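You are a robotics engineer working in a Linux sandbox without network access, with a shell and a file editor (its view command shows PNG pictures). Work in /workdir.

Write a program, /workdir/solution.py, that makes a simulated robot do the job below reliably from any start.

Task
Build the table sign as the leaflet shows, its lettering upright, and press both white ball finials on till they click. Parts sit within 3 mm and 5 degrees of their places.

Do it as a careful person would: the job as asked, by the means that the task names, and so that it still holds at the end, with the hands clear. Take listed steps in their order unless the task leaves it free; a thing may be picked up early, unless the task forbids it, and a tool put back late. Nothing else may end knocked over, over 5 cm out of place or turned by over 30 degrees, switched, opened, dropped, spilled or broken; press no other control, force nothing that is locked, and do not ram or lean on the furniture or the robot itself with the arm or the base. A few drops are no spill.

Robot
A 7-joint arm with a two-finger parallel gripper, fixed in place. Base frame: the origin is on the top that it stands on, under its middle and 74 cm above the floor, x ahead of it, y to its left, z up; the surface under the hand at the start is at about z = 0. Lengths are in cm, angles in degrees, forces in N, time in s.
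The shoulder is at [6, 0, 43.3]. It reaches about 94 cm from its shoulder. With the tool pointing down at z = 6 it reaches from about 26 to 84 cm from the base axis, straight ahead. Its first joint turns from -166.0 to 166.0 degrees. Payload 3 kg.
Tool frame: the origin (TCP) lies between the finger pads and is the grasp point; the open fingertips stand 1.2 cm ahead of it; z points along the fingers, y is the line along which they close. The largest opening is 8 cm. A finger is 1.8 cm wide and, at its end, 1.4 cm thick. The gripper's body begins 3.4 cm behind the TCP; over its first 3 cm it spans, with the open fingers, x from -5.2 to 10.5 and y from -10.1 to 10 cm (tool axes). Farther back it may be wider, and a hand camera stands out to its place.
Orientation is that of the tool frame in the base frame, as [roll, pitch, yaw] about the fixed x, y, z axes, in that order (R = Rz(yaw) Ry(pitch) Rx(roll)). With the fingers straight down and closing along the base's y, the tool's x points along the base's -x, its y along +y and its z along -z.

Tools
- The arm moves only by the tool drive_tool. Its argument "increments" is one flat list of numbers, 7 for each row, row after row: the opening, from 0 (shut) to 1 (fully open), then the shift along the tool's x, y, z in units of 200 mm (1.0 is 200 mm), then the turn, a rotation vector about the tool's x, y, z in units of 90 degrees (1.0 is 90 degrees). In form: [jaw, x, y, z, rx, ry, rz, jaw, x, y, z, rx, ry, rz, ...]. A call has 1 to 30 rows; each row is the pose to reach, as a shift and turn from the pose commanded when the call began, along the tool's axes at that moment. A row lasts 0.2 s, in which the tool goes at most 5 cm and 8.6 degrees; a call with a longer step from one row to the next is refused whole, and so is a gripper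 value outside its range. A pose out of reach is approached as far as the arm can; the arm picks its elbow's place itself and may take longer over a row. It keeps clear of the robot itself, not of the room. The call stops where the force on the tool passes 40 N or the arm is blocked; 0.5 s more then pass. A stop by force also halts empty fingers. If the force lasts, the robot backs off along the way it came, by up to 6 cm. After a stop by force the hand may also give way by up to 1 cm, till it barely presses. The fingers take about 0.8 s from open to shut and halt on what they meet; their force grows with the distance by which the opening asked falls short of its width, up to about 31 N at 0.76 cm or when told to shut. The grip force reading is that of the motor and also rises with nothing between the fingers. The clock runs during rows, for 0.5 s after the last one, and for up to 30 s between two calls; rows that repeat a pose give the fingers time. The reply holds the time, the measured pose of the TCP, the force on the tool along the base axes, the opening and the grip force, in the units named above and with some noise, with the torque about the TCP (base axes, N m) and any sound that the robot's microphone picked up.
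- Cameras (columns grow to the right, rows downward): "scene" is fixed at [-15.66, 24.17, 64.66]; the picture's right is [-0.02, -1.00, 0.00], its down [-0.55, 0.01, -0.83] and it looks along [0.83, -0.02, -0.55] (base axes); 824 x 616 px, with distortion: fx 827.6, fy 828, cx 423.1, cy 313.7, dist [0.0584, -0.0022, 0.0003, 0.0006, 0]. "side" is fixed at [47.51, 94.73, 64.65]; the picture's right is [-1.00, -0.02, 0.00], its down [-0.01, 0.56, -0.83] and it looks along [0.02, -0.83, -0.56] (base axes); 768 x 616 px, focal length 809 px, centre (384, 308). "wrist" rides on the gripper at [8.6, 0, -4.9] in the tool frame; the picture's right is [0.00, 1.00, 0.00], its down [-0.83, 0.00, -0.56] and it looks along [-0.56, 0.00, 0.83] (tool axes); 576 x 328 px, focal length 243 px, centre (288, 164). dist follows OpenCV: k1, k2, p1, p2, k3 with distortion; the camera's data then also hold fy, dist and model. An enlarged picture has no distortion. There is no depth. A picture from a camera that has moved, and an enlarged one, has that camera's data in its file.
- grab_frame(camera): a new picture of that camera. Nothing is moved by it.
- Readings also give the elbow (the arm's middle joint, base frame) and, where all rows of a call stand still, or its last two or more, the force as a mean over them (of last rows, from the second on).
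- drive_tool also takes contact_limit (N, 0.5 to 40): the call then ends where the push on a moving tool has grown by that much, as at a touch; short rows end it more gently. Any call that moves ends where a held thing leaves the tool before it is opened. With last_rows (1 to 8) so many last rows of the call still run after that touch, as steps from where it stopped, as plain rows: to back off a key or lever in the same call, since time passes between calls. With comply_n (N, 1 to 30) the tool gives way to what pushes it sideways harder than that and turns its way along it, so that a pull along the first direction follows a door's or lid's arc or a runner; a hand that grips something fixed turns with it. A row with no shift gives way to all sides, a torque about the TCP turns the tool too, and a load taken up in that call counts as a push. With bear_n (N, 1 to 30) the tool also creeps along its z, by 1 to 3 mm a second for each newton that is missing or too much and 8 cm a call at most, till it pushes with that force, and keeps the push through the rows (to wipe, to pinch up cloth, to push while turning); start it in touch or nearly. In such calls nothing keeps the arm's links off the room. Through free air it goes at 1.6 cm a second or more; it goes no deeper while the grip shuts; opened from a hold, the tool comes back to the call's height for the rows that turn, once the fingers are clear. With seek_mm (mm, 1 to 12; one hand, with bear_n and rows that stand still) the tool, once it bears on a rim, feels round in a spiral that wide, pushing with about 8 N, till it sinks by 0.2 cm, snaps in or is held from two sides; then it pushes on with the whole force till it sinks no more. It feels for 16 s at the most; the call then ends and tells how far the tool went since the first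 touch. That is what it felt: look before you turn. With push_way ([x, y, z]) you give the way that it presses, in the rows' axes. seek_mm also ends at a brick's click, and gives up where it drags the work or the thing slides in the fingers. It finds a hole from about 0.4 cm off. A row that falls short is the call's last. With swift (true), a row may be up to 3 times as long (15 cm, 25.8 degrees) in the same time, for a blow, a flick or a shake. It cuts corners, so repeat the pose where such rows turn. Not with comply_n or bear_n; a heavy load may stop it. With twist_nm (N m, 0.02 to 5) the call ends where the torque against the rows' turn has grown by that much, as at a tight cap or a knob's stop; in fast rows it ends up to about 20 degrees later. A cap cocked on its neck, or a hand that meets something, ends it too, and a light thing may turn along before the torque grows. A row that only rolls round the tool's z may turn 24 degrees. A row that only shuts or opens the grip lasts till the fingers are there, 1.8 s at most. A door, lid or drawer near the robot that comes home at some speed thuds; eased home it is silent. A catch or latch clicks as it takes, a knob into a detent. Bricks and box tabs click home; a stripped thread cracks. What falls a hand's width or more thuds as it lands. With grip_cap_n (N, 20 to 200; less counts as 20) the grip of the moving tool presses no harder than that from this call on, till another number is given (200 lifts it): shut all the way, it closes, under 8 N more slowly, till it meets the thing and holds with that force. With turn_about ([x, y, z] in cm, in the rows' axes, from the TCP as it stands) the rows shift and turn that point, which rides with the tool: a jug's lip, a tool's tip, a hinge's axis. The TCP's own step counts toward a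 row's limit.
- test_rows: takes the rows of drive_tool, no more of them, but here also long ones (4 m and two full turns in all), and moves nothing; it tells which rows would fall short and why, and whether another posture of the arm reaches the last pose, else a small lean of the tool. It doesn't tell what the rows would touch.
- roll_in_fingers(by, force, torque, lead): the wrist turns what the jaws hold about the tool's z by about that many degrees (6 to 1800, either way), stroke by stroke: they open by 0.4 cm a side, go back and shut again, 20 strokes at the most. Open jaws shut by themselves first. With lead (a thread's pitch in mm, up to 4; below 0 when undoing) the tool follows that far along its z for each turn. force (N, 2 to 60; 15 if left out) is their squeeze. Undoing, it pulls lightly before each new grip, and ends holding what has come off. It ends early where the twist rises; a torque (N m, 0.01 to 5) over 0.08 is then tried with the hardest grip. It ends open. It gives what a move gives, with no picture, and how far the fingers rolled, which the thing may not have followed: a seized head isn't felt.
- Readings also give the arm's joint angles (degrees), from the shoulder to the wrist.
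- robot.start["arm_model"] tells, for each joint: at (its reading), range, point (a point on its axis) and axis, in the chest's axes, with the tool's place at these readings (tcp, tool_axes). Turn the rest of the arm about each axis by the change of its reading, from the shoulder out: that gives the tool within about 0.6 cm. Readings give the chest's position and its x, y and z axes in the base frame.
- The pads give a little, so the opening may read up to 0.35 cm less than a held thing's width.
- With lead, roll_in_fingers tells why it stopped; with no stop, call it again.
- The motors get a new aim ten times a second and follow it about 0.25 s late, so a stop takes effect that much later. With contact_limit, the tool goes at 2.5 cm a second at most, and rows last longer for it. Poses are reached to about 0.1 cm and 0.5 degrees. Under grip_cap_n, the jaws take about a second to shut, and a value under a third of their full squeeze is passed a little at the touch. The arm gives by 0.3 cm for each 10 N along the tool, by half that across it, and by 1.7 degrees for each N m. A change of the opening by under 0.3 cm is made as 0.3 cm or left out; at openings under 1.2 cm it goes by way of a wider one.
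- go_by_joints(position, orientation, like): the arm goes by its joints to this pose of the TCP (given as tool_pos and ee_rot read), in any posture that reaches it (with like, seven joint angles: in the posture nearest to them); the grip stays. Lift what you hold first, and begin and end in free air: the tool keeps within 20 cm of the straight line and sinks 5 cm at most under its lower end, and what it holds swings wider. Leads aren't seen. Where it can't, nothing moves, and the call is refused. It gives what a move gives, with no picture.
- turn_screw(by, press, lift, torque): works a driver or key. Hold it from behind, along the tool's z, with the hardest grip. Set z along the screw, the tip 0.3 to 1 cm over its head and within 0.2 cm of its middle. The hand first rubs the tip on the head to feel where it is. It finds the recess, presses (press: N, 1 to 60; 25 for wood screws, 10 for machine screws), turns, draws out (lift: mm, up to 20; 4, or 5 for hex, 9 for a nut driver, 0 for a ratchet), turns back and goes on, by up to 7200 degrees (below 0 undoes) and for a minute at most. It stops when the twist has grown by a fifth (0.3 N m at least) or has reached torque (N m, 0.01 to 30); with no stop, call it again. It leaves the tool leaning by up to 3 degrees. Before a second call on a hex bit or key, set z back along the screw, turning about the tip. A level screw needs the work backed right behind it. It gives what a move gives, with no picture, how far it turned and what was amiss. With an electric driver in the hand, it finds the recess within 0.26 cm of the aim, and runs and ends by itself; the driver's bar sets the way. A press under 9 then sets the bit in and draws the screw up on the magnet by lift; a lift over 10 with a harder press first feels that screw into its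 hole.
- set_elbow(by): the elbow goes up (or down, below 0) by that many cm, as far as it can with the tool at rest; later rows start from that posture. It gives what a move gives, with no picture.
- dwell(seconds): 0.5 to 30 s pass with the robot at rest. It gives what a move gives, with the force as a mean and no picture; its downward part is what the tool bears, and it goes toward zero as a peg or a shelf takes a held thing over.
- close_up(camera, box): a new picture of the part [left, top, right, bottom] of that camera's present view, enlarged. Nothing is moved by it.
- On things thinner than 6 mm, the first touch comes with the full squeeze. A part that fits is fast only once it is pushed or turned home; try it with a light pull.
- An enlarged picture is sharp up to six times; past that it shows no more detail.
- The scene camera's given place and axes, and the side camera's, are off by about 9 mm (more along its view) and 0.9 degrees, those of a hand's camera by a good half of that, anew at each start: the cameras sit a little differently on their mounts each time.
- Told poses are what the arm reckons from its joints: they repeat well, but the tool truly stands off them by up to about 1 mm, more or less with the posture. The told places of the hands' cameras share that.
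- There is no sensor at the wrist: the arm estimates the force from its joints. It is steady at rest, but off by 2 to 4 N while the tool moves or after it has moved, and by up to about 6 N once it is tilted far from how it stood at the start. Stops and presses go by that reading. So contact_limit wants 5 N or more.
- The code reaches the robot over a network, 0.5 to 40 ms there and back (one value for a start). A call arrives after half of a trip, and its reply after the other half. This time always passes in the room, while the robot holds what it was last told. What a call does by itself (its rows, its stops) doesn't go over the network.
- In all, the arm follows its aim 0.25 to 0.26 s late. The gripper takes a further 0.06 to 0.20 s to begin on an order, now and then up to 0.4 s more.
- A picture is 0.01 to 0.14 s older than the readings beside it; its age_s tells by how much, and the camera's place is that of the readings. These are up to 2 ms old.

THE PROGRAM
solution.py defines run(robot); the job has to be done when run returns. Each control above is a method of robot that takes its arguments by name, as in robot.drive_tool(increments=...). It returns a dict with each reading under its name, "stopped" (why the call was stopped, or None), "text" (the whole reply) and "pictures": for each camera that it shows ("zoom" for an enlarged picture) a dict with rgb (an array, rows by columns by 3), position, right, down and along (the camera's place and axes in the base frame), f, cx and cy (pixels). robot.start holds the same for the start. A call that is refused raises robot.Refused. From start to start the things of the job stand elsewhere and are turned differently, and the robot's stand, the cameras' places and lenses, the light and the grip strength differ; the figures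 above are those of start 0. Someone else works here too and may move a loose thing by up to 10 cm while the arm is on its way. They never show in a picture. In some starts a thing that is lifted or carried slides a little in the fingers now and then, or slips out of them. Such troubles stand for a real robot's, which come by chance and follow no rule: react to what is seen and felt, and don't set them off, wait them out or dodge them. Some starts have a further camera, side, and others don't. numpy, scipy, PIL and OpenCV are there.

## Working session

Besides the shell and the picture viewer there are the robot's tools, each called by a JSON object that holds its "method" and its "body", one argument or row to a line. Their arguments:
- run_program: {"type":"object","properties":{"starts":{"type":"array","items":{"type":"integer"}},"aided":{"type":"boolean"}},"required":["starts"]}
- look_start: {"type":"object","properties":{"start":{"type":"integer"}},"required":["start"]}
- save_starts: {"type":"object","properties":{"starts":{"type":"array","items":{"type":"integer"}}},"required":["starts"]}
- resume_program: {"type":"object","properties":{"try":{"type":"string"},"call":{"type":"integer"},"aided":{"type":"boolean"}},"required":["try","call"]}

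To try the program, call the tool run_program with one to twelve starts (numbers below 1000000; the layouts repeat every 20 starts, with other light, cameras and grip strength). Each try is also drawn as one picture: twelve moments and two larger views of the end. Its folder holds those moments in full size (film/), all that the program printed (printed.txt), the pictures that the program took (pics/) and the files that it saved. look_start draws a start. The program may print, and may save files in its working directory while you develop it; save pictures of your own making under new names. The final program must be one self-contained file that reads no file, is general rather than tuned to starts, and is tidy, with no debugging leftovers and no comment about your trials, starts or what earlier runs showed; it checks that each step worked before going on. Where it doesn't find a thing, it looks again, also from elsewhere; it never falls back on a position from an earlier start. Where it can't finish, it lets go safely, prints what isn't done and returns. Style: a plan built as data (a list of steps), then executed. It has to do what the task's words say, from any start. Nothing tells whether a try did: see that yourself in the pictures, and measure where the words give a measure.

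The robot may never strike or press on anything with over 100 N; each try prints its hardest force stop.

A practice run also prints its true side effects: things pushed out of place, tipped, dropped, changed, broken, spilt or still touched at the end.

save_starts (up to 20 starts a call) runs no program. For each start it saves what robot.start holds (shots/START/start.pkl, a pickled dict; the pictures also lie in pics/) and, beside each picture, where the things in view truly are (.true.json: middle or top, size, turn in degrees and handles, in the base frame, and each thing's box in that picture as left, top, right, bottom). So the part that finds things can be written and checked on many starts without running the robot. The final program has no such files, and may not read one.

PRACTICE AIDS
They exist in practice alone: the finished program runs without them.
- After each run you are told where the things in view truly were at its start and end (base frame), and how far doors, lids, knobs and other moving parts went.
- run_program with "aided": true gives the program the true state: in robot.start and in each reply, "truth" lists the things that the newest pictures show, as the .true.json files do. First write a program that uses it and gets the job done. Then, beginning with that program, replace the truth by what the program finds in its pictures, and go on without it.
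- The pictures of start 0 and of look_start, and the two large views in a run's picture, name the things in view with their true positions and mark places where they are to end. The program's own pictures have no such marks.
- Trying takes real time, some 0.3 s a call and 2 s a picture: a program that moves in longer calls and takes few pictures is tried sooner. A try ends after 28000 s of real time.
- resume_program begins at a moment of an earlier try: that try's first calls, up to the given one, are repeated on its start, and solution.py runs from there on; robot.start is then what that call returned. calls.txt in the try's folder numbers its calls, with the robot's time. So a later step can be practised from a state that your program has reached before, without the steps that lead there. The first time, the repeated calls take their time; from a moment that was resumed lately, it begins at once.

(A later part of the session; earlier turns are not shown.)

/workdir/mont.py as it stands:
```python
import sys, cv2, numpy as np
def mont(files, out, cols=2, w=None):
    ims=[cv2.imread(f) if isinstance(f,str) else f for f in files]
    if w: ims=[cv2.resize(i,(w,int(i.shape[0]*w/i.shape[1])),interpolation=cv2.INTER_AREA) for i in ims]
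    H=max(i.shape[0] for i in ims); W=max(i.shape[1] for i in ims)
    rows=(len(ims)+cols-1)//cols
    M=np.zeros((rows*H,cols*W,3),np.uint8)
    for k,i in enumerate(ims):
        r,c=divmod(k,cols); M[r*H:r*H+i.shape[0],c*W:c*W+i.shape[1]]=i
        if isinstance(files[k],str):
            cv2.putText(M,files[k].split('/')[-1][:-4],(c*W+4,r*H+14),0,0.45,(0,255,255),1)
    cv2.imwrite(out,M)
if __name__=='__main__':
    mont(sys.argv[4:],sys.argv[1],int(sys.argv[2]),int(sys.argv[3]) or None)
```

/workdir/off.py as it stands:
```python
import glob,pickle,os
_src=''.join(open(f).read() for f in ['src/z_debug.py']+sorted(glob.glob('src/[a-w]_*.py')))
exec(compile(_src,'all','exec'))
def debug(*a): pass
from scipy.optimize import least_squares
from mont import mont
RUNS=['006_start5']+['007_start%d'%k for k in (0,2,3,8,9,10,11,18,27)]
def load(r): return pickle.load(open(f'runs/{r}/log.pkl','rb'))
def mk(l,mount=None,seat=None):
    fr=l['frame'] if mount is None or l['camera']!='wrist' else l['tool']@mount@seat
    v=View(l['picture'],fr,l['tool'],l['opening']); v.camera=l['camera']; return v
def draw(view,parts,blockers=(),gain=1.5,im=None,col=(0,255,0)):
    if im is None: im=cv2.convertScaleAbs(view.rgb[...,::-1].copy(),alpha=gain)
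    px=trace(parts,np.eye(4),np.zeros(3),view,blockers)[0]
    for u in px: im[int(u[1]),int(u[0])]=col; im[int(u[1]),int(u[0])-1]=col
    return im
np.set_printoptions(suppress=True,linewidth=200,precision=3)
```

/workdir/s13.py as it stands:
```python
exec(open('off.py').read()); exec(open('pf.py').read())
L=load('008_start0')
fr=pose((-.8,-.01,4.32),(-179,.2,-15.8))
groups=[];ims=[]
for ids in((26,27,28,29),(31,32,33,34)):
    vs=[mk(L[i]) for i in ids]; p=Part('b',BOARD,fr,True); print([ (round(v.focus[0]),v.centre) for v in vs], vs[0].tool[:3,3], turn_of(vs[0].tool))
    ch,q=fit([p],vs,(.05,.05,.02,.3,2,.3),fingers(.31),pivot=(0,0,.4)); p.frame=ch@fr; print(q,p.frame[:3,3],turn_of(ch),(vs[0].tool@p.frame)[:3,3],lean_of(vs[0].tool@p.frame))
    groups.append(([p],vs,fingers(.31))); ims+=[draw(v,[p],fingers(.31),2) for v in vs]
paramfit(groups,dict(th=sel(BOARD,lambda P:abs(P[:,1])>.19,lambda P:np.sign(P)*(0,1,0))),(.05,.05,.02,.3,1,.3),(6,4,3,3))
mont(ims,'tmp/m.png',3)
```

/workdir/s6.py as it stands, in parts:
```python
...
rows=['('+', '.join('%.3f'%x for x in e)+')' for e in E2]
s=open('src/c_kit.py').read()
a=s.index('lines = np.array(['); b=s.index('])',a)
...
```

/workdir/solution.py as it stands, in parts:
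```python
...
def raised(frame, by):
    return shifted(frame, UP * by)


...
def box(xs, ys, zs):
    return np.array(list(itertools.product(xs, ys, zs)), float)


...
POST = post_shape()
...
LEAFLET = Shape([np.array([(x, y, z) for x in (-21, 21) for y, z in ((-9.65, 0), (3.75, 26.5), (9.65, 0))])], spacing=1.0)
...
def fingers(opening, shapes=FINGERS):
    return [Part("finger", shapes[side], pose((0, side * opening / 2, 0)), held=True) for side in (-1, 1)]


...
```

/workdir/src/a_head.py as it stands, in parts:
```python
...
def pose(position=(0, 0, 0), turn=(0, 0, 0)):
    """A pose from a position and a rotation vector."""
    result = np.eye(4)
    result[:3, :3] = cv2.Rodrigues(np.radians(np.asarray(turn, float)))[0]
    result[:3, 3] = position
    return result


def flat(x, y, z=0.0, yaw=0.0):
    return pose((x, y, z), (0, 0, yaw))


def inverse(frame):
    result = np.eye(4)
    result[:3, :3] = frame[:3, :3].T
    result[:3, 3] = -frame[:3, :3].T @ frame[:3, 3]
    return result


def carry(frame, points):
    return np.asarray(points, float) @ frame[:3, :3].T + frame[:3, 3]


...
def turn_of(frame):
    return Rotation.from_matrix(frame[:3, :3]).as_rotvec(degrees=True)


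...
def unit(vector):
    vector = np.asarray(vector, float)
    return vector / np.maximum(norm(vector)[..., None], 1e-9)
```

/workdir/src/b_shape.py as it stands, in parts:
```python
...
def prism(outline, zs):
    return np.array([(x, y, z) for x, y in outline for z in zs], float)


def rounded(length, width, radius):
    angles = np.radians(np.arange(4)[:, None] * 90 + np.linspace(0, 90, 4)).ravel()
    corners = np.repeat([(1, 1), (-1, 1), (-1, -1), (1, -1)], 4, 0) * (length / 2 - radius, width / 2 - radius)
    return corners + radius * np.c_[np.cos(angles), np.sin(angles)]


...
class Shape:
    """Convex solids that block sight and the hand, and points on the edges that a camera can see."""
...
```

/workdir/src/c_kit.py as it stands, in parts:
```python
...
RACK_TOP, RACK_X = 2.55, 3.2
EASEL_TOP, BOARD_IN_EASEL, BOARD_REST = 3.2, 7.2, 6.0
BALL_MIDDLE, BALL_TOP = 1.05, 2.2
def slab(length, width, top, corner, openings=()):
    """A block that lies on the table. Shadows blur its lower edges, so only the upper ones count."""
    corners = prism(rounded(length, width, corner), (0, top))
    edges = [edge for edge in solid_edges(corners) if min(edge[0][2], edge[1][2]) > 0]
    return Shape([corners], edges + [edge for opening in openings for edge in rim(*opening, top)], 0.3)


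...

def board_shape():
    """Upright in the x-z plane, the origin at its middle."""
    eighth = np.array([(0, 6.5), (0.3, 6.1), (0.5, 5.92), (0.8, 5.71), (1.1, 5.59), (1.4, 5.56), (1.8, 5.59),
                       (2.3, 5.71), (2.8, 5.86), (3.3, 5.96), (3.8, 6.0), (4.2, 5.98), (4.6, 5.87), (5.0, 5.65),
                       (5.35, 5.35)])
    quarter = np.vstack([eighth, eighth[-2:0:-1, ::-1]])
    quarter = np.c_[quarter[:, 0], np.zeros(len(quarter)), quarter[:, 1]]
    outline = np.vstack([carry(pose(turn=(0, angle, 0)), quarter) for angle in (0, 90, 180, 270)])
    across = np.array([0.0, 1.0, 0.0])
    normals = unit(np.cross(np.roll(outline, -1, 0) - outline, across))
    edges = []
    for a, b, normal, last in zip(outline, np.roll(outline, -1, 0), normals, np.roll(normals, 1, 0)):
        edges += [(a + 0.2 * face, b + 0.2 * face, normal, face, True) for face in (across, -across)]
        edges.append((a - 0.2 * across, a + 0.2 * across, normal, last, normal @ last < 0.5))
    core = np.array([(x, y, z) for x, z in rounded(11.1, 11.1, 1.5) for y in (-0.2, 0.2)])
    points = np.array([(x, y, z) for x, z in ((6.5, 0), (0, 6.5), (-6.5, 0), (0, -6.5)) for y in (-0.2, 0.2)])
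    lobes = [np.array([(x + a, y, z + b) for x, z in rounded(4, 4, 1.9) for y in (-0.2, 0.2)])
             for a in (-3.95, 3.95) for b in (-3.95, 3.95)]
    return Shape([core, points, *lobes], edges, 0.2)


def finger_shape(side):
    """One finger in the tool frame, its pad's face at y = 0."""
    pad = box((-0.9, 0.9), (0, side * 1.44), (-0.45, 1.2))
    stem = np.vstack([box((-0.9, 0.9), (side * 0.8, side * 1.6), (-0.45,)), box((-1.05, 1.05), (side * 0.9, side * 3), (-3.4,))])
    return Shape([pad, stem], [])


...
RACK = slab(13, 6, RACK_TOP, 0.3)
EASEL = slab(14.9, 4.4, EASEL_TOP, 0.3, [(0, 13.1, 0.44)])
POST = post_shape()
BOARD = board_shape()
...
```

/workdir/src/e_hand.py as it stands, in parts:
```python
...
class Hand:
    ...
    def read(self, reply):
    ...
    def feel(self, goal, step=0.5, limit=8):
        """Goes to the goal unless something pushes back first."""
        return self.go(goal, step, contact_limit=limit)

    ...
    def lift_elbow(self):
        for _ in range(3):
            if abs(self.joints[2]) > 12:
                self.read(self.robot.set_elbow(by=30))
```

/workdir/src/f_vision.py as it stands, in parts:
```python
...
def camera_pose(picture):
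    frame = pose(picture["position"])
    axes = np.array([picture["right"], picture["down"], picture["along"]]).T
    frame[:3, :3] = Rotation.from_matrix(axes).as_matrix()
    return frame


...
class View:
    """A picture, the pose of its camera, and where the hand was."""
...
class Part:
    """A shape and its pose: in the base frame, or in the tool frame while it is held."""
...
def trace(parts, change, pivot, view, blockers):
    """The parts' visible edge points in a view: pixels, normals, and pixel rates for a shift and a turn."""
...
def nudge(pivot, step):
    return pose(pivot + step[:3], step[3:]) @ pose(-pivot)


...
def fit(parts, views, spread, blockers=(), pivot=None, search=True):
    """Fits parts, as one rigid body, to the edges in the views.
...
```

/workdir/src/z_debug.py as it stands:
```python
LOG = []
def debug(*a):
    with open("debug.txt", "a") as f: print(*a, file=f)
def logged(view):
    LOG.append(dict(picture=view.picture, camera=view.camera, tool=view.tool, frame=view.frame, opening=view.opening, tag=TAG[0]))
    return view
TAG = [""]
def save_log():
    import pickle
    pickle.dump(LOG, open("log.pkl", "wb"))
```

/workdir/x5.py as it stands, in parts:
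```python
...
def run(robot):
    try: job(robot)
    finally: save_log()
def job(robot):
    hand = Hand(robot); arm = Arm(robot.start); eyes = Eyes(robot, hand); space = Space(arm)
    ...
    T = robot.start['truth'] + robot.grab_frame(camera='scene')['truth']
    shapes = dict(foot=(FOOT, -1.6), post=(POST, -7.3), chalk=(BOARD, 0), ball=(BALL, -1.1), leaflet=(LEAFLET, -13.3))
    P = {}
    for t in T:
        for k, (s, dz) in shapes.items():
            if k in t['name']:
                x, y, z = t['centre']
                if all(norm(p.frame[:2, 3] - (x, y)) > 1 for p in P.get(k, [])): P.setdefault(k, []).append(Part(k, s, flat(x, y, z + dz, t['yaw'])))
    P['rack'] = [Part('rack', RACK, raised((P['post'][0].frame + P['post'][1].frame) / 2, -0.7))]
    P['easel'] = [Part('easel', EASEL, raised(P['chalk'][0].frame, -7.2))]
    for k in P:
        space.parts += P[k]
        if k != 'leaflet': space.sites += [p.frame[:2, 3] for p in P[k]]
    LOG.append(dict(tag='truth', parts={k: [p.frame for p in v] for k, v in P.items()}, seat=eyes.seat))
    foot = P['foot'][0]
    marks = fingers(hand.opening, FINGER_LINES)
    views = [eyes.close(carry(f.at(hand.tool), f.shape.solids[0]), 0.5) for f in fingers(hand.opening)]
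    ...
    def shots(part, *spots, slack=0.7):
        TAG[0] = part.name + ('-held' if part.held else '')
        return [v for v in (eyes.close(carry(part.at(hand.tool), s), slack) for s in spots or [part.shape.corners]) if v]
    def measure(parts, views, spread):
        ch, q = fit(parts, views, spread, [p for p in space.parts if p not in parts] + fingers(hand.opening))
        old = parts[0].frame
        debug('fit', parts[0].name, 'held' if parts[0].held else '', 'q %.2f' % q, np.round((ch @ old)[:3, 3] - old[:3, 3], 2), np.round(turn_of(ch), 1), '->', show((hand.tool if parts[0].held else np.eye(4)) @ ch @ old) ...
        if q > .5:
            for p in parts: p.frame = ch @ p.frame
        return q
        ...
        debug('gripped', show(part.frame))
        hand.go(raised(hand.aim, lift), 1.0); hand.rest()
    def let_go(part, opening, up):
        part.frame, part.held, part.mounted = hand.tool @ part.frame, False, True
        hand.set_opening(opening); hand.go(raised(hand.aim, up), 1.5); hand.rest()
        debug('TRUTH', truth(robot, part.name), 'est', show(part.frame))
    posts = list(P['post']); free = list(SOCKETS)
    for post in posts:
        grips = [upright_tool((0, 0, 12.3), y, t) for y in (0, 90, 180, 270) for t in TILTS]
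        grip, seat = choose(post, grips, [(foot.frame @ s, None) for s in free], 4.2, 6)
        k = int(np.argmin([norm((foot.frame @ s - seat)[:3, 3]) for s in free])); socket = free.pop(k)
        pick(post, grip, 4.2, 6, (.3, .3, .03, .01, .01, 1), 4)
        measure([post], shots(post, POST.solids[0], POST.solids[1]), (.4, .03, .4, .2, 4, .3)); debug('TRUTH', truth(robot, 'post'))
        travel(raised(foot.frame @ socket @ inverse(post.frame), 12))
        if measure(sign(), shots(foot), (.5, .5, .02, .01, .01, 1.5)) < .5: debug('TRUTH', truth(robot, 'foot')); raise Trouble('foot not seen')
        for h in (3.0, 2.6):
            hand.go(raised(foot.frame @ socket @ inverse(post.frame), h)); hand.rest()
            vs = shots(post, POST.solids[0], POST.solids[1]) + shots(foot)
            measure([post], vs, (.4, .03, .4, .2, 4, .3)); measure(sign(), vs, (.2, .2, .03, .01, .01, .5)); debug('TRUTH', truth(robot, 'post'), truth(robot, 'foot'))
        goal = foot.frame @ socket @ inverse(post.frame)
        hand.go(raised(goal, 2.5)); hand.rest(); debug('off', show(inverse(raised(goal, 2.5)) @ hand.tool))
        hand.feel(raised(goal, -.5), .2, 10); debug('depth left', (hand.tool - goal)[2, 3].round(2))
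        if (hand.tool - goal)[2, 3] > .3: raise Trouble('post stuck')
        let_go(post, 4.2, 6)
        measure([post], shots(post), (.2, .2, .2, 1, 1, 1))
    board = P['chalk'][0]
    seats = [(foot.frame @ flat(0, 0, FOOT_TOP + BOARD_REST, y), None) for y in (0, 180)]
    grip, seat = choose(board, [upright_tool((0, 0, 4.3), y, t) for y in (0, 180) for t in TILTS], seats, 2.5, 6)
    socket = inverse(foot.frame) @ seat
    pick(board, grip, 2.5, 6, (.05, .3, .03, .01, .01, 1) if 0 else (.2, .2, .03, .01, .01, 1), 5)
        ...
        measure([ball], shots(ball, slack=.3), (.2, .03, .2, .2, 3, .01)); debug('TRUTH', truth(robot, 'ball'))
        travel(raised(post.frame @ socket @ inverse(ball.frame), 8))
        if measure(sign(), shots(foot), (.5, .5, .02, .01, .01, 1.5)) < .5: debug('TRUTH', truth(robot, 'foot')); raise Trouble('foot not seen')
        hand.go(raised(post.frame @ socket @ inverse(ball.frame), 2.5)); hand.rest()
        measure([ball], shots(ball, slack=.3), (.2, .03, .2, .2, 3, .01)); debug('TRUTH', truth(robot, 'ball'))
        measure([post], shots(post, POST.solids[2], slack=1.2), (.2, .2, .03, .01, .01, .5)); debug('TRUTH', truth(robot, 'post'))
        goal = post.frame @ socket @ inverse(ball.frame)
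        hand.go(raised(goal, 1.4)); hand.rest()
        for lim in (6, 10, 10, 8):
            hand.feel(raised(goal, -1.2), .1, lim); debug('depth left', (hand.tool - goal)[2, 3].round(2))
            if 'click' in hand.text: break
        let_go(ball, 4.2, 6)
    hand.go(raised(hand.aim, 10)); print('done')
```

View /workdir/tmp/m.png

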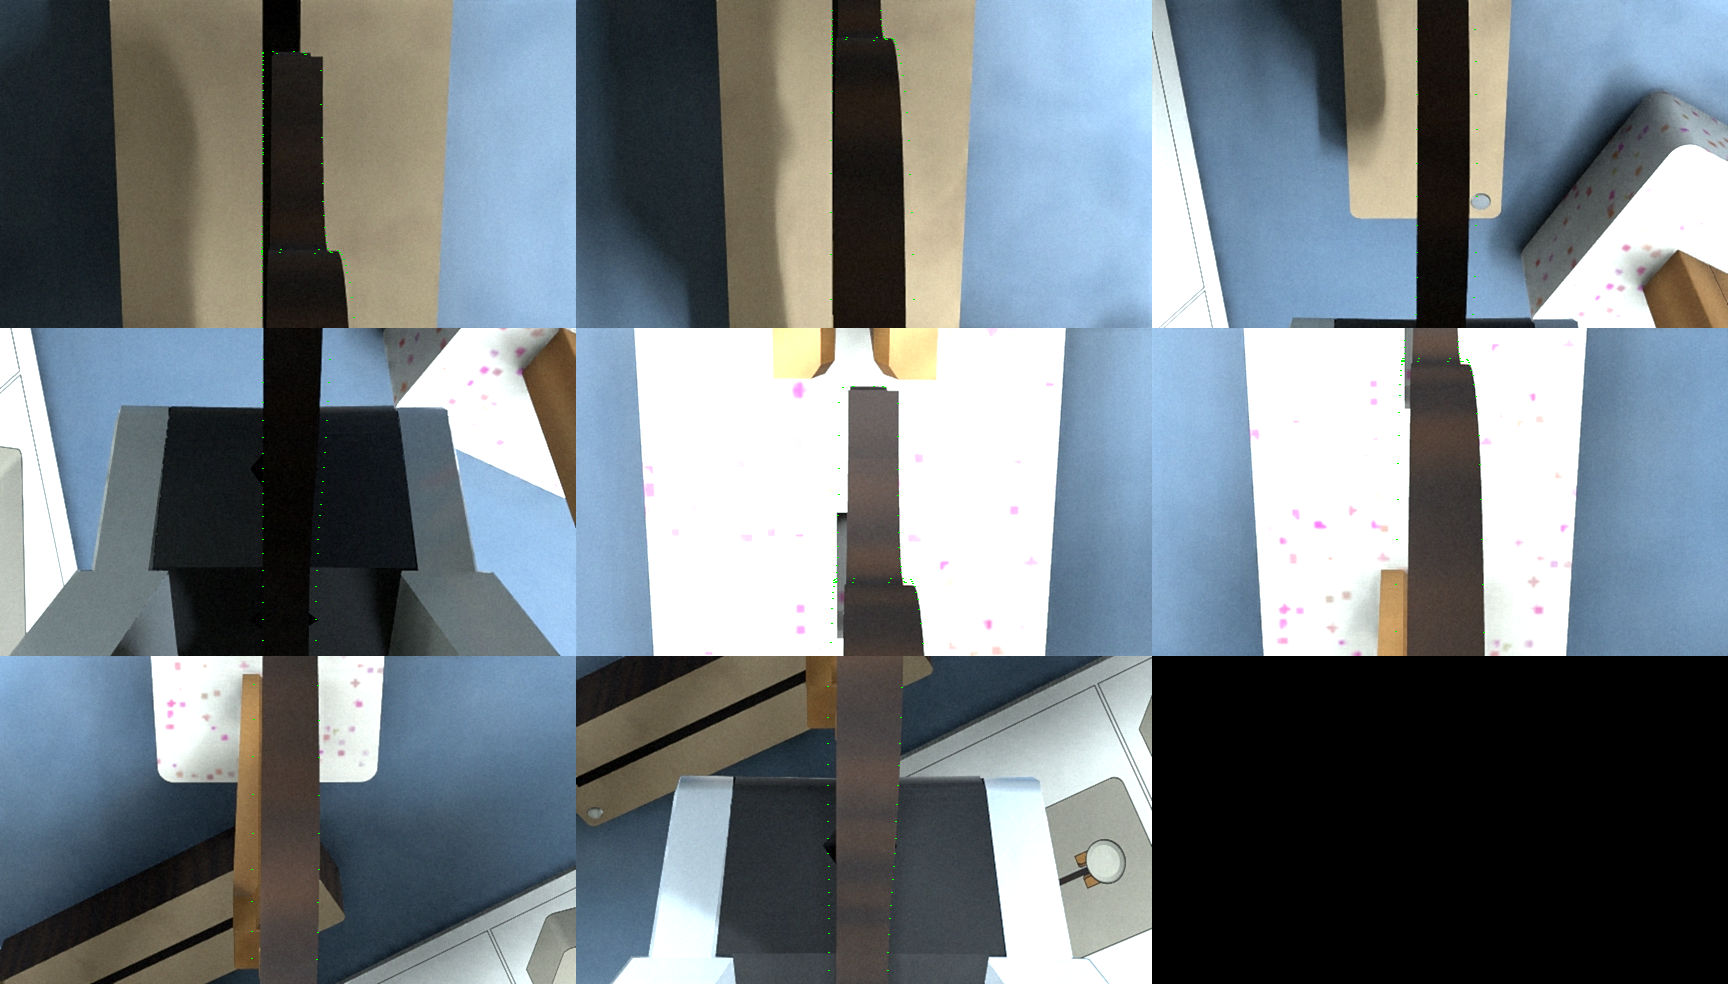

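```bash
cd /workdir && python3 - <<'EOF'
s=open('src/c_kit.py').read()
a=s.index('def board_shape'); b=s.index('def finger_shape')
s=s[:a]+'''def board_shape():
    """Upright in the x-z plane, the origin at its middle."""
    eighth = np.array([(0, 6.48), (0.3, 6.08), (0.5, 5.9), (0.8, 5.68), (1.1, 5.56), (1.4, 5.53), (1.8, 5.55),
                       (2.3, 5.67), (2.8, 5.82), (3.3, 5.94), (3.8, 5.99), (4.2, 5.97), (4.6, 5.85), (5.0, 5.63),
                       (5.33, 5.33)])
    quarter = np.vstack([eighth, eighth[-2:0:-1, ::-1]])
    quarter = np.c_[quarter[:, 0], np.zeros(len(quarter)), quarter[:, 1]]
    outline = np.vstack([carry(pose(turn=(0, angle, 0)), quarter) for angle in (0, 90, 180, 270)])
    across, half = np.array([0.0, 1.0, 0.0]), BOARD_THICKNESS / 2
    normals = unit(np.cross(np.roll(outline, -1, 0) - outline, across))
    edges = []
    for a, b, normal, last in zip(outline, np.roll(outline, -1, 0), normals, np.roll(normals, 1, 0)):
        edges += [(a + half * face, b + half * face, normal, face, True) for face in (across, -across)]
        edges += [(a - half * across, a + half * across, normal, last, normal @ last < 0.5)] * 3
    core, points = rounded(11, 11, 1.5), [(6.45, 0), (0, 6.45), (-6.45, 0), (0, -6.45)]
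    lobes = [rounded(4, 4, 1.9) + (x, z) for x in (-3.93, 3.93) for z in (-3.93, 3.93)]
    return Shape([prism(part, (-half, half))[:, (0, 2, 1)] for part in (core, points, *lobes)], edges, 0.1)


'''+s[b:]
s=s.replace("EASEL_TOP, BOARD_IN_EASEL, BOARD_REST = 3.2, 7.2, 6.0","EASEL_TOP, BOARD_IN_EASEL, BOARD_REST, BOARD_THICKNESS = 3.1, 7.2, 6.0, 0.35").replace("slab(14.9, 4.4,","slab(15, 4.45,")
open('src/c_kit.py','w').write(s)
EOF
cat >> s13.py <<'EOF'
rng=np.random.default_rng(1)
import time
for ps,vs,bl in groups:
    ref=ps[0].frame; t=time.time()
    for k in range(8):
        d=rng.normal(size=6)*(.3,0,.3,0,3,0); f0=nudge(np.array((0,0,.4)),d)@ref
        ch,q=fit([Part('b',BOARD,f0,True)],vs,(.4,.03,.4,.2,4,.3),bl,pivot=(0,0,.4)); e=ch@f0@inverse(ref)
        print(d[[0,2,4]].round(1),'q %.2f'%q,((ch@f0)-ref)[:3,3].round(2),turn_of(e).round(1))
    print((time.time()-t)/8)
EOF
python3 s13.py
```

```text
[(1452, array([282., 495.])), (1157, array([271.4, 232.9])), (820, array([276.2,  14.1])), (939, array([ 276.4, -270.1]))] [52.72   6.759 16.504] [  65.005 -157.403    5.328]
0.8966515670961817 [-0.759 -0.001  4.319] [-0.317 -0.08   0.179] [52.685  6.762 12.119] 0.3655735713977777
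[(1452, array([282. , 500.9])), (1228, array([270.3, 242.2])), (907, array([273.1,  18.6])), (1031, array([ 275.3, -261.6]))] [52.181 25.871 25.779] [-106.4   -137.139   -8.335]
0.9152435742393837 [-0.761 -0.002  4.308] [-0.323 -0.107  0.213] [52.25  25.753 21.406] 1.9742512973719755
  th 0.000 +- 0.300
[[ 0.005 -0.002 -0.008  0.008  0.008  0.017]
 [ 0.008 -0.002 -0.021  0.001 -0.011  0.018]] res 0.31658310021452063
[0.1 0.1 2.7] q 0.90 [ 0.01  0.   -0.01] [-0. -0. -0.]
[-0.2  0.1  0.1] q 0.90 [ 0.    0.   -0.01] [-0. -0. -0.]
[-0.2 -0.1  0.1] q 0.90 [ 0.01  0.   -0.01] [-0. -0. -0.]
[-0.2  0.   3.9] q 0.91 [ 0.01  0.   -0.01] [-0. -0. -0.]
[-0.8 -0.1  0.6] q 0.88 [0.01 0.   0.  ] [-0.  -0.2 -0. ]
[ 0.6 -0.1  1.9] q 0.84 [ 0.05 -0.    0.05] [ 0.   0.8 -0. ]
[-0.2  0.1 -3.7] q 0.90 [ 0.01  0.   -0.01] [-0. -0. -0.]
[-0.  -0.   0.1] q 0.90 [ 0.01  0.   -0.01] [-0. -0. -0.]
0.7606402039527893
[0.2 0.1 2.2] q 0.92 [ 0.01 -0.   -0.04] [-0. -0.  0.]
[ 0.3  0.3 -3.7] q 0.91 [ 0.   -0.   -0.04] [-0.   0.1  0. ]
[ 0.  -0.3  0.6] q 0.92 [ 0.01 -0.   -0.04] [-0. -0.  0.]
[ 0.1 -0.5  3.7] q 0.91 [ 0.01 -0.   -0.04] [-0.   0.1  0. ]
[-0.2  0.1 -1. ] q 0.91 [ 0.01 -0.   -0.03] [-0. -0.  0.]
[-0.   0.2 -4.9] q 0.91 [ 0.   -0.   -0.04] [-0.   0.1  0. ]
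[ 0.3 -0.2  1.3] q 0.90 [ 0.01 -0.   -0.04] [-0. -0.  0.]
[ 0.3 -0.   3.2] q 0.92 [ 0.01 -0.   -0.04] [-0. -0.  0.]
0.6937126517295837
```

```bash
cd /workdir && python3 - <<'EOF'
s=open('x5.py').read()
s=s.replace("(0, 0, 12.3)","(0, 0, 12.6)").replace("shots(post, POST.solids[0], POST.solids[1])","shots(post, POST.solids[0], POST.solids[1], box((-1.1, 1.1), (-.9, .9), (11.5, 13.6)))")
s=s.replace("for lim in (6, 10, 10, 8):","for lim in (6, 30):").replace("raised(goal, -1.2), .1","raised(goal, -1.5), .1")
s=s.replace("ch, q = fit(parts, views, spread, [p for p in space.parts if p not in parts] + fingers(hand.opening))","ch, q = fit(parts, views, spread, [p for p in space.parts if p not in parts] + fingers(hand.opening), pivot=(0, 0, .4) if parts[0].held else None)")
s=s.replace("hand.feel(raised(goal, -.5), .2, 10)","hand.feel(raised(goal, -.9), .2, 15)")
s=s.replace("    try: job(robot)\n","    try: job(robot)\n    except Trouble as e: print('TROUBLE', str(e)[:200]); debug('TROUBLE', e); robot.dwell(seconds=2); debug(robot.grab_frame(camera='scene')['truth'])\n")
s=s.replace("    P['rack'] =","    if len(P.get('leaflet', [])) < 1: print('no leaflet'); return\n    P['rack'] =")
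open('x5.py','w').write(s)
s=open('src/e_hand.py').read()
s=s.replace('''        for _ in range(3):
            if abs(self.joints[2]) > 12:
                self.read(self.robot.set_elbow(by=30))''','''        if abs(self.joints[2]) > 12:
            self.read(self.robot.set_elbow(by=30))''')
open('src/e_hand.py','w').write(s)
EOF
cat src/z_debug.py src/[a-h]_*.py x5.py > solution.py
```

```text
(no output)
```

{"method": "run_program", "body": {
  "starts": [0,1,3,4,14,15],
  "aided": true
}}

```text
start 0: the program ran to its end; ended at 94 s after 100 calls; force stops 0; side effects: sign post is still touched; picture: runs/010_start0/film.png
truly, at the start (base frame, cm): terrazzo sign foot middle [52.2, 25.7, 1.6], turned 105.0 degrees; grooved post middle [69.2, 40.4, 8.0], turned -45.0 degrees; grooved post middle [73.7, 35.9, 8.0], turned -45.0 degrees; treats chalkboard middle [52.7, 6.7, 7.2], turned -135.0 degrees; white ball finial middle [39.9, 17.5, 1.1], turned 147.0 degrees; white ball finial middle [67.5, 28.8, 1.1], turned 121.0 degrees; leaflet middle [77.7, 8.7, 13.3], turned -132.0 degrees; pink letter block middle [31.3, -4.5, 1.5], turned -135.0 degrees; red letter block middle [27.4, -9.0, 1.5], turned 45.0 degrees; yellow letter block middle [26.9, 0.7, 1.5], turned -45.0 degrees; leaflet middle [37.7, -39.2, 13.3], turned -135.0 degrees; purple letter block middle [22.8, -4.1, 1.5], turned -135.0 degrees
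truly, at the end (base frame, cm): terrazzo sign foot middle [52.2, 25.7, 1.6], turned 105.0 degrees; grooved post middle [50.5, 32.2, 8.7], turned 105.0 degrees; grooved post middle [53.9, 19.2, 10.5], turned -76.0 degrees; treats chalkboard middle [52.7, 6.7, 7.2], turned -135.0 degrees; white ball finial middle [39.9, 17.5, 1.1], turned 147.0 degrees; white ball finial middle [67.5, 28.8, 1.1], turned 121.0 degrees; leaflet middle [77.7, 8.7, 13.3], turned -132.0 degrees; pink letter block middle [31.3, -4.5, 1.5], turned -135.0 degrees; yellow letter block middle [26.9, 0.7, 1.5], turned -45.0 degrees; red letter block middle [27.4, -9.0, 1.5], turned 45.0 degrees; purple letter block middle [22.8, -4.1, 1.5], turned -135.0 degrees
TROUBLE post stuck

start 1: the program ran to its end; ended at 151 s after 146 calls; force stops 0; side effects: sign board is still touched; picture: runs/010_start1/film.png
truly, at the start (base frame, cm): terrazzo sign foot middle [54.4, 24.3, 1.6], turned 127.0 degrees; grooved post middle [62.1, 40.4, 8.0], turned -45.0 degrees; grooved post middle [66.6, 35.9, 8.0], turned -45.0 degrees; treats chalkboard middle [45.6, 6.7, 7.2], turned -135.0 degrees; white ball finial middle [45.1, 19.5, 1.1], turned -17.0 degrees; white ball finial middle [33.4, 29.9, 1.1], turned -69.0 degrees; leaflet middle [74.9, 8.2, 13.3], turned -139.0 degrees; pink letter block middle [24.3, -4.5, 1.5], turned -135.0 degrees; yellow letter block middle [19.8, 0.7, 1.5], turned -45.0 degrees; red letter block middle [20.3, -9.0, 1.5], turned 45.0 degrees; purple letter block middle [15.7, -4.1, 1.5], turned -135.0 degrees
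truly, at the end (base frame, cm): terrazzo sign foot middle [54.4, 24.3, 1.6], turned 127.0 degrees; grooved post middle [58.4, 19.0, 8.7], turned -53.0 degrees; grooved post middle [50.3, 29.7, 8.7], turned 125.0 degrees; treats chalkboard middle [54.3, 24.5, 9.4], turned -53.0 degrees; white ball finial middle [45.1, 19.5, 1.1], turned -17.0 degrees; white ball finial middle [33.4, 29.9, 1.1], turned -69.0 degrees; leaflet middle [74.9, 8.2, 13.3], turned -139.0 degrees; pink letter block middle [24.3, -4.5, 1.5], turned -135.0 degrees; yellow letter block middle [19.8, 0.7, 1.5], turned -45.0 degrees
TROUBLE board stuck

start 3: the program ran to its end; ended at 3 s after 4 calls; force stops 0; side effects: none; picture: runs/010_start3/film.png
truly, at the start (base frame, cm): terrazzo sign foot middle [30.7, 64.5, 1.6], turned 93.0 degrees; grooved post middle [15.3, 67.5, 8.0], turned 0.0 degrees; grooved post middle [21.7, 67.5, 8.0], turned 0.0 degrees; treats chalkboard middle [27.5, 32.0, 7.2], turned -90.0 degrees; white ball finial middle [14.3, 40.9, 1.1], turned -5.0 degrees; white ball finial middle [22.1, 47.6, 1.1], turned -110.0 degrees
truly, at the end (base frame, cm): terrazzo sign foot middle [30.7, 64.5, 1.6], turned 93.0 degrees; grooved post middle [15.3, 67.5, 8.0], turned 0.0 degrees; grooved post middle [21.7, 67.5, 8.0], turned 0.0 degrees; treats chalkboard middle [27.5, 32.0, 7.2], turned -90.0 degrees; white ball finial middle [14.3, 40.9, 1.1], turned -5.0 degrees; white ball finial middle [22.1, 47.6, 1.1], turned -110.0 degrees
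no leaflet

start 4: the program ran to its end; ended at 4 s after 4 calls; force stops 0; side effects: none; picture: runs/010_start4/film.png
truly, at the start (base frame, cm): terrazzo sign foot middle [41.5, 29.4, 1.6], turned 120.0 degrees; grooved post middle [69.2, 40.4, 8.0], turned -45.0 degrees; grooved post middle [73.7, 35.9, 8.0], turned -45.0 degrees; treats chalkboard middle [52.7, 6.7, 7.2], turned -135.0 degrees; white ball finial middle [68.1, 33.2, 1.1], turned -8.0 degrees; white ball finial middle [44.6, 7.3, 1.1], turned -81.0 degrees
truly, at the end (base frame, cm): terrazzo sign foot middle [41.5, 29.4, 1.6], turned 120.0 degrees; grooved post middle [69.2, 40.4, 8.0], turned -45.0 degrees; grooved post middle [73.7, 35.9, 8.0], turned -45.0 degrees; treats chalkboard middle [52.7, 6.7, 7.2], turned -135.0 degrees; white ball finial middle [68.1, 33.2, 1.1], turned -8.0 degrees; white ball finial middle [44.6, 7.3, 1.1], turned -81.0 degrees
no leaflet

start 14: the program ran to its end; ended at 4 s after 5 calls; force stops 0; side effects: none; picture: runs/010_start14/film.png
truly, at the start (base frame, cm): terrazzo sign foot middle [13.2, 44.3, 1.6], turned -160.0 degrees; grooved post middle [15.3, 77.5, 8.0], turned 0.0 degrees; grooved post middle [21.7, 77.5, 8.0], turned 0.0 degrees; treats chalkboard middle [27.5, 42.0, 7.2], turned -90.0 degrees; white ball finial middle [10.3, 80.2, 1.1], turned -124.0 degrees; white ball finial middle [1.4, 54.8, 1.1], turned 15.0 degrees
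truly, at the end (base frame, cm): terrazzo sign foot middle [13.2, 44.3, 1.6], turned -160.0 degrees; grooved post middle [15.3, 77.5, 8.0], turned 0.0 degrees; grooved post middle [21.7, 77.5, 8.0], turned 0.0 degrees; treats chalkboard middle [27.5, 42.0, 7.2], turned -90.0 degrees; white ball finial middle [10.3, 80.2, 1.1], turned -124.0 degrees; white ball finial middle [1.4, 54.8, 1.1], turned 15.0 degrees
no leaflet

start 15: the program ran to its end; ended at 5 s after 5 calls; force stops 0; side effects: none; picture: runs/010_start15/film.png
truly, at the start (base frame, cm): terrazzo sign foot middle [14.0, 46.7, 1.6], turned 175.0 degrees; grooved post middle [15.3, 62.5, 8.0], turned 0.0 degrees; grooved post middle [21.7, 62.5, 8.0], turned 0.0 degrees; treats chalkboard middle [27.5, 27.0, 7.2], turned -90.0 degrees; white ball finial middle [29.1, 47.8, 1.1], turned 19.0 degrees; white ball finial middle [-0.6, 45.0, 1.1], turned -21.0 degrees
truly, at the end (base frame, cm): terrazzo sign foot middle [14.0, 46.7, 1.6], turned 175.0 degrees; grooved post middle [15.3, 62.5, 8.0], turned 0.0 degrees; grooved post middle [21.7, 62.5, 8.0], turned 0.0 degrees; treats chalkboard middle [27.5, 27.0, 7.2], turned -90.0 degrees; white ball finial middle [29.1, 47.8, 1.1], turned 19.0 degrees; white ball finial middle [-0.6, 45.0, 1.1], turned -21.0 degrees
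no leaflet
```

```bash
cd /workdir && cat > dbg.sh <<'EOF'
#!/bin/bash
grep -v '^   t.*\] $' runs/$1/debug.txt | grep -v '^route' | sed "s/the force on the tool changed by as much as was asked; the commanded pose now lies on the row's line, as far along as the tool got/contact/" | cut -c1-${2:-220}
EOF
chmod +x dbg.sh; ./dbg.sh 010_start0 | grep -v 'out of reach' | tail -32; echo; ./dbg.sh 010_start1 | grep -v 'out of reach'| tail -42; cat runs/010_start1[45]/debug.txt
```

```text
gripped ([-0.09, -0.05, 12.5], [0.1, 179.6, 0.0])
fit post held q 0.96 [-0.04  0.03 -0.05] [ 0.1 -0.5  0.1] -> ([69.18, 40.46, 4.84], [-0.3, -0.5, -44.9])
TRUTH [([69.1, 40.5, 12.1], -45.0, 0), ([73.7, 35.9, 8.0], -45.0, 0)]
fit foot  q 1.00 [0.01 0.09 0.01] [ 0.   0.  -0.5] -> ([52.21, 25.79, 0.01], [0.0, -0.0, 104.5])
fit post held q 0.98 [-0.01  0.    0.02] [-0.   0.1  0.1] -> ([50.52, 32.35, 4.39], [0.2, -0.2, 104.3])
fit foot  q 0.99 [ 0.02 -0.03 -0.01] [-0. -0. -0.] -> ([52.23, 25.76, -0.0], [-0.0, 0.0, 104.5])
TRUTH [([50.5, 32.3, 11.7], 104.0, 0), ([73.7, 35.9, 8.0], -45.0, 0)] [([52.2, 25.7, 1.6], 105.0, 0)]
fit post held q 0.98 [-0.  0.  0.] [-0.  0.  0.] -> ([50.58, 32.12, 4.01], [-0.2, 0.3, 104.8])
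fit foot  q 1.00 [ 0.   -0.01 -0.01] [-0.  0.  0.] -> ([52.23, 25.75, -0.01], [-0.0, 0.0, 104.5])
TRUTH [([50.6, 32.2, 11.3], 105.0, 1), ([73.7, 35.9, 8.0], -45.0, 0)] [([52.2, 25.7, 1.6], 105.0, 0)]
off ([-0.0, 0.04, -0.05], [0.0, -0.2, 0.4])
   t 50.7 p [50.61, 32.29, 13.88] F [0.2, 1.3, 0.2] w 1.77 q [32, 31, 4, 125, -6, 25, -65] ["stopped in row 18: contact"]
depth left 0.02
TRUTH [([50.5, 32.2, 8.7], 105.0, 0), ([73.7, 35.9, 8.0], -45.0, 0)] est ([50.58, 32.28, 1.41], [0.2, 0.1, 104.8])
fit post  q 1.00 [-0.07  0.01 -0.11] [-0.1 -0.2 -0. ] -> ([50.51, 32.28, 1.3], [-0.0, 0.0, 104.7])
choose post [2.3 0.2] ([0.0, 0.0, 12.6], [180.0, 0.0, 0.0])
fit post  q 0.97 [-0.04  0.07 -0.04] [ 0.   0.  -0.1] -> ([73.66, 35.97, 0.66], [-0.0, 0.0, -45.1])
gripped ([-0.06, -0.02, 12.58], [-180.0, 0.3, -0.5])
fit post held q 0.96 [-0.03  0.01 -0.01] [ 0.1  0.1 -0. ] -> ([73.71, 36.04, 4.67], [0.0, -0.1, -45.1])
TRUTH [([50.5, 32.2, 8.7], 105.0, 0), ([73.7, 36.0, 12.0], -45.0, 0)]
fit foot  q 1.00 [0.02 0.01 0.01] [ 0.  0. -0.] -> ([52.26, 25.76, -0.0], [-0.0, 0.0, 104.5])
fit post held q 0.96 [-0.02  0.    0.03] [-0. -0.  0.] -> ([53.9, 19.4, 4.39], [0.2, -0.0, -75.4])
fit foot  q 1.00 [ 0.01 -0.    0.01] [ 0.  0. -0.] -> ([52.26, 25.76, 0.0], [-0.0, 0.0, 104.5])
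TRUTH [([50.5, 32.2, 8.7], 105.0, 0), ([53.9, 19.3, 11.7], -75.0, 0)] [([52.2, 25.7, 1.6], 105.0, 0)]
fit post held q 0.96 [-0.  0.  0.] [ 0. -0. -0.] -> ([54.03, 19.41, 3.93], [0.2, 0.0, -75.4])
fit foot  q 1.00 [ 0.01 -0.01  0.  ] [0. 0. 0.] -> ([52.27, 25.76, 0.0], [0.0, 0.0, 104.5])
TRUTH [([50.5, 32.2, 8.7], 105.0, 0), ([54.0, 19.3, 11.3], -75.0, 0)] [([52.2, 25.7, 1.6], 105.0, 0)]
off ([-0.0, 0.04, -0.04], [0.1, 0.4, 0.4])
   t 91.7 p [53.96, 19.25, 15.67] F [1.2, 1.2, -1.6] w 1.77 q [18, 24, 3, 133, -4, 23, -79] ["stopped in row 9: contact"]
depth left 1.66
TROUBLE post stuck
[{'name': 'terrazzo sign foot', 'centre': [52.2, 25.7, 1.6], 'size': [20.0, 8.0, 3.2], 'yaw': 105.0, 'tilt': 0, 'foot_top_z': [0.0, 3.2]}, {'name': 'grooved post', 'centre': [50.5, 32.2, 8.7], 'size': [2.2, 1.8, 14.6], '

fit foot  q 1.00 [ 0.01  0.   -0.02] [ 0.  0. -0.] -> ([54.4, 24.37, -0.01], [0.0, -0.0, 127.2])
TRUTH [([58.5, 19.1, 11.7], -53.0, 0), ([66.6, 35.9, 8.0], -45.0, 0)] [([54.4, 24.3, 1.6], 127.0, 0)]
fit post held q 0.97 [0. 0. 0.] [-0.  0.  0.] -> ([58.43, 19.15, 4.06], [0.2, 0.3, -52.8])
fit foot  q 1.00 [ 0.03 -0.04  0.01] [0. 0. 0.] -> ([54.43, 24.34, -0.0], [0.0, -0.0, 127.2])
TRUTH [([58.5, 19.1, 11.4], -53.0, 1), ([66.6, 35.9, 8.0], -45.0, 0)] [([54.4, 24.3, 1.6], 127.0, 0)]
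off ([0.03, 0.03, 0.09], [0.0, -0.4, 0.1])
   t 44.3 p [58.61, 18.93, 13.93] F [0.1, 0.3, 0.5] w 1.79 q [16, 32, 4, 124, -4, 25, 75] ["stopped in row 17: contact"]
depth left -0.02
TRUTH [([58.4, 19.0, 8.7], -53.0, 0), ([66.6, 35.9, 8.0], -45.0, 0)] est ([58.46, 19.03, 1.38], [-0.1, 0.4, -52.8])
fit post  q 0.95 [-0.04  0.03 -0.04] [ 0.1 -0.4 -0.1] -> ([58.42, 19.06, 1.34], [0.2, 0.1, -52.9])
choose post [2.3 0.1] ([0.0, 0.0, 12.6], [180.0, 0.0, 0.0])
fit post  q 0.94 [-0.01 -0.01 -0.05] [-0.  0. -0.] -> ([66.59, 35.89, 0.65], [-0.0, 0.0, -45.0])
gripped ([0.05, 0.0, 12.59], [180.0, 0.5, 0.0])
fit post held q 0.97 [-0.05 -0.01  0.06] [-0.   0.1 -0.1] -> ([66.52, 35.84, 4.57], [-0.0, -0.1, -44.9])
TRUTH [([58.4, 19.0, 8.7], -53.0, 0), ([66.6, 35.8, 12.0], -45.0, 0)]
fit foot  q 1.00 [0.   0.04 0.01] [ 0.  0. -0.] -> ([54.43, 24.38, 0.0], [0.0, -0.0, 127.2])
fit post held q 0.98 [-0.02  0.01  0.03] [-0.  -0.2 -0.1] -> ([50.46, 29.62, 4.41], [-0.2, 0.3, 127.3])
fit foot  q 1.00 [-0.02 -0.    0.  ] [-0. -0. -0.] -> ([54.41, 24.38, 0.0], [0.0, -0.0, 127.2])
TRUTH [([58.4, 19.0, 8.7], -53.0, 0), ([50.4, 29.7, 11.9], 127.0, 0)] [([54.4, 24.3, 1.6], 127.0, 0)]
fit post held q 0.99 [0. 0. 0.] [-0.  0. -0.] -> ([50.39, 29.74, 4.01], [-0.1, -0.3, 127.4])
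fit foot  q 1.00 [ 0.02 -0.02  0.  ] [-0. -0.  0.] -> ([54.43, 24.36, 0.01], [0.0, -0.0, 127.2])
TRUTH [([58.4, 19.0, 8.7], -53.0, 0), ([50.3, 29.8, 11.4], 127.0, 0)] [([54.4, 24.3, 1.6], 127.0, 0)]
off ([-0.04, -0.03, -0.05], [0.1, -0.2, -0.2])
   t 99.0 p [50.51, 29.67, 13.97] F [2.0, -1.0, 1.2] w 1.77 q [38, 29, -4, 129, 6, 23, 83] ["stopped in row 18: contact"]
depth left -0.12
TRUTH [([58.4, 19.0, 8.7], -53.0, 0), ([50.4, 29.7, 8.7], 127.0, 0)] est ([50.46, 29.67, 1.29], [0.2, 0.1, 126.9])
fit post  q 0.97 [ 0.03 -0.07 -0.  ] [-0.1 -0.4  0.3] -> ([50.48, 29.6, 1.28], [-0.3, 0.0, 127.2])
choose chalk [6. 2.] ([0.0, 0.0, 4.3], [179.3, 0.0, 15.7])
fit chalk  q 0.84 [-0.05  0.03  0.  ] [ 0.   0.  -0.3] -> ([45.55, 6.73, 7.2], [-0.0, 0.0, -135.3])
gripped ([-0.79, 0.05, 4.22], [-179.1, 0.2, -15.7])
fit chalk held q 0.71 [ 0.43 -0.02 -0.76] [-0.  -2.2  0.2] -> ([45.35, 6.61, 13.05], [2.8, 1.1, -135.4])
TRUTH [([45.6, 6.8, 12.2], -135.0, 0)]
fit foot  q 0.94 [ 0.01 -0.1  -0.  ] [-0.   0.   0.1] -> ([54.44, 24.26, 0.0], [0.0, 0.0, 127.3])
fit chalk held q 0.75 [-0.01 -0.    0.05] [-0.  -0.1  0. ] -> ([54.46, 24.25, 20.71], [0.2, 0.1, -52.7])
TRUTH [([54.3, 24.5, 19.9], -53.0, 2)]
fit foot  q 0.89 [-0.02  0.03 -0.01] [-0.  0.  0.] -> ([54.42, 24.29, -0.01], [0.0, 0.0, 127.3])
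TRUTH [([54.4, 24.3, 1.6], 127.0, 0)]
off ([-0.01, -0.09, -0.01], [0.1, -0.2, 0.0])
   t 148.2 p [54.3, 24.52, 13.65] F [0.4, 0.3, 2.3] w 0.3 q [28, 30, -1, 127, -29, 24, -73] ["stopped in row 3: contact"]
depth left 0.96
TROUBLE board stuck
[{'name': 'terrazzo sign foot', 'centre': [54.4, 24.3, 1.6], 'size': [20.0, 8.0, 3.2], 'yaw': 127.0, 'tilt': 0, 'foot_top_z': [0.0, 3.2]}, {'name': 'grooved post', 'centre': [58.4, 19.0, 8.7], 'size': [2.2, 1.8, 14.6], '
   t 0.0 p [-24.34, 50.39, 35.69] F [0.0, 0.0, 0.0] w 8.0 q [11, -50, 95, 111, 53, 73, 88] 
   t 0.9 p [-24.37, 50.37, 35.69] F [0.5, 0.3, 0.4] w 8.0 q [11, -50, 95, 111, 53, 73, 88] ['out of reach, approached as far as the arm can: row 1']
   t 1.9 p [-24.37, 50.38, 35.69] F [0.5, 0.3, 0.4] w 8.0 q [11, -50, 95, 111, 53, 73, 88] 
   t 3.0 p [-24.43, 50.34, 42.03] F [0.3, 3.0, 0.3] w 8.0 q [13, -50, 88, 107, 51, 81, 88] 
   t 4.1 p [-24.4, 50.35, 41.99] F [0.3, 2.9, 0.4] w 8.0 q [13, -50, 88, 107, 51, 81, 88] 
   t 0.0 p [-18.69, 41.1, 29.03] F [0.0, 0.0, 0.0] w 7.99 q [34, 55, 91, 135, -63, 66, -196] 
   t 1.4 p [-18.71, 41.09, 29.03] F [-0.3, -0.2, 0.2] w 7.99 q [33, 32, 87, 138, -44, 50, -208] ['out of reach, approached as far as the arm can: row 1']
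   t 2.4 p [-18.7, 41.09, 29.03] F [-0.2, -0.1, 0.2] w 7.99 q [33, 32, 87, 138, -44, 50, -208] 
   t 4.0 p [-18.64, 41.06, 42.0] F [-0.8, 0.0, -0.4] w 7.99 q [26, 51, 108, 129, -49, 78, -202] 
   t 5.0 p [-18.71, 41.09, 42.01] F [-0.9, -0.1, 0.1] w 7.99 q [27, 50, 108, 129, -48, 78, -202] 
```

```bash
cd /workdir && cat > s14.py <<'EOF'
exec(open('off.py').read())
import json
ims=[]
for s in range(20):
    st=pickle.load(open(f'shots/{s}/start.pkl','rb'))
    print(s,st['pictures']['scene']['position'],st['pictures'].get('side',{}).get('position'),end=' | ')
    for cam in('scene','side'):
        if cam not in st['pictures']: continue
        T=json.load(open(f'shots/{s}/pics/000_{cam}.true.json'))['things']; ls=[t for t in T if 'leaflet' in t['name']]
        print(cam,[(t['centre'][:2],t['yaw']) for t in ls],end=' ')
        if ls and s in(0,1,8) :
            p=st['pictures'][cam]; v=View(p,camera_pose(p),np.eye(4),8); im=p['rgb'][...,::-1].copy()
            for t in ls:
                part=Part('l',LEAFLET,flat(*t['centre'][:2],0,t['yaw']))
                for u in trace([part],np.eye(4),np.zeros(3),v,())[0]: cv2.circle(im,tuple(u.astype(int)),2,(0,255,0),-1)
            ims.append(im)
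    print()
mont(ims,'tmp/m.png',3,600)
EOF
python3 s14.py
```

```text
0 [-15.66  24.17  64.66] [47.51 94.73 64.65] | scene [([77.7, 8.7], -132.0), ([37.7, -39.2], -135.0)] side [([77.7, 8.7], -132.0), ([37.7, -39.2], -135.0)] 
1 [68.17 84.49 67.02] [ 79.44 117.67 137.78] | scene [([74.9, 8.2], -139.0)] side [([74.9, 8.2], -139.0)] 
2 [73.41 32.01 74.94] [105.92  76.85 125.51] | scene [] side [] 
3 [  4.08 125.45  62.04] [-21.74 114.47 115.01] | scene [] side [] 
4 [104.35  87.19  66.18] [149.13 132.02 106.31] | scene [] side [] 
5 [-55.8  112.84  92.33] [ 29.51 105.48  85.1 ] | scene [] side [] 
6 [-46.94 122.51  81.41] [-21.86 174.31 102.14] | scene [] side [] 
7 [ 89.59 -79.18  61.77] [ 148.29 -106.46   99.74] | scene [] side [] 
8 [-21.34  36.09  74.36] [ 23.78 -37.27  74.3 ] | scene [([65.9, 10.0], -149.0)] side [([65.9, 10.0], -149.0)] 
9 [64.46 69.09 71.67] [94.37 15.55 71.65] | scene [([61.6, -4.6], -132.0)] side [([61.6, -4.6], -132.0)] 
10 [-14.66  95.22  77.59] [-22.65   1.    74.96] | scene [([44.2, 58.9], -90.0)] side [([44.2, 58.9], -90.0)] 
11 [-26.89  96.81  88.27] [-30.74 168.12 130.8 ] | scene [([48.8, 70.0], -89.0)] side [([48.8, 70.0], -89.0)] 
12 [-13.13  99.68  83.43] [-35.4  142.77 140.63] | scene [] side [] 
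13 [-10.66 110.94  67.71] [-54.55 118.23 139.42] | scene [] side [] 
14 [-42.21 113.97  62.04] [-40.61 189.89  99.83] | scene [] side [] 
15 [-5.41 93.1  84.19] [-19.59 137.6  142.87] | scene [] side [] 
16 [-26.76 115.76  68.06] [-62.39 173.88 100.58] | scene [] side [] 
17 [-27.55 147.16  88.49] [-66.91 136.94 135.73] | scene [([37.5, 69.3], -89.0)] side [([37.5, 69.3], -89.0)] 
18 [ 17.91 100.81  83.89] [-25.35  73.98 126.68] | scene [([39.5, 69.9], -82.0)] side [([39.5, 69.9], -82.0)] 
19 [-18.19  98.66  72.69] [-56.23 163.79  95.53] | scene [] side [] 
```

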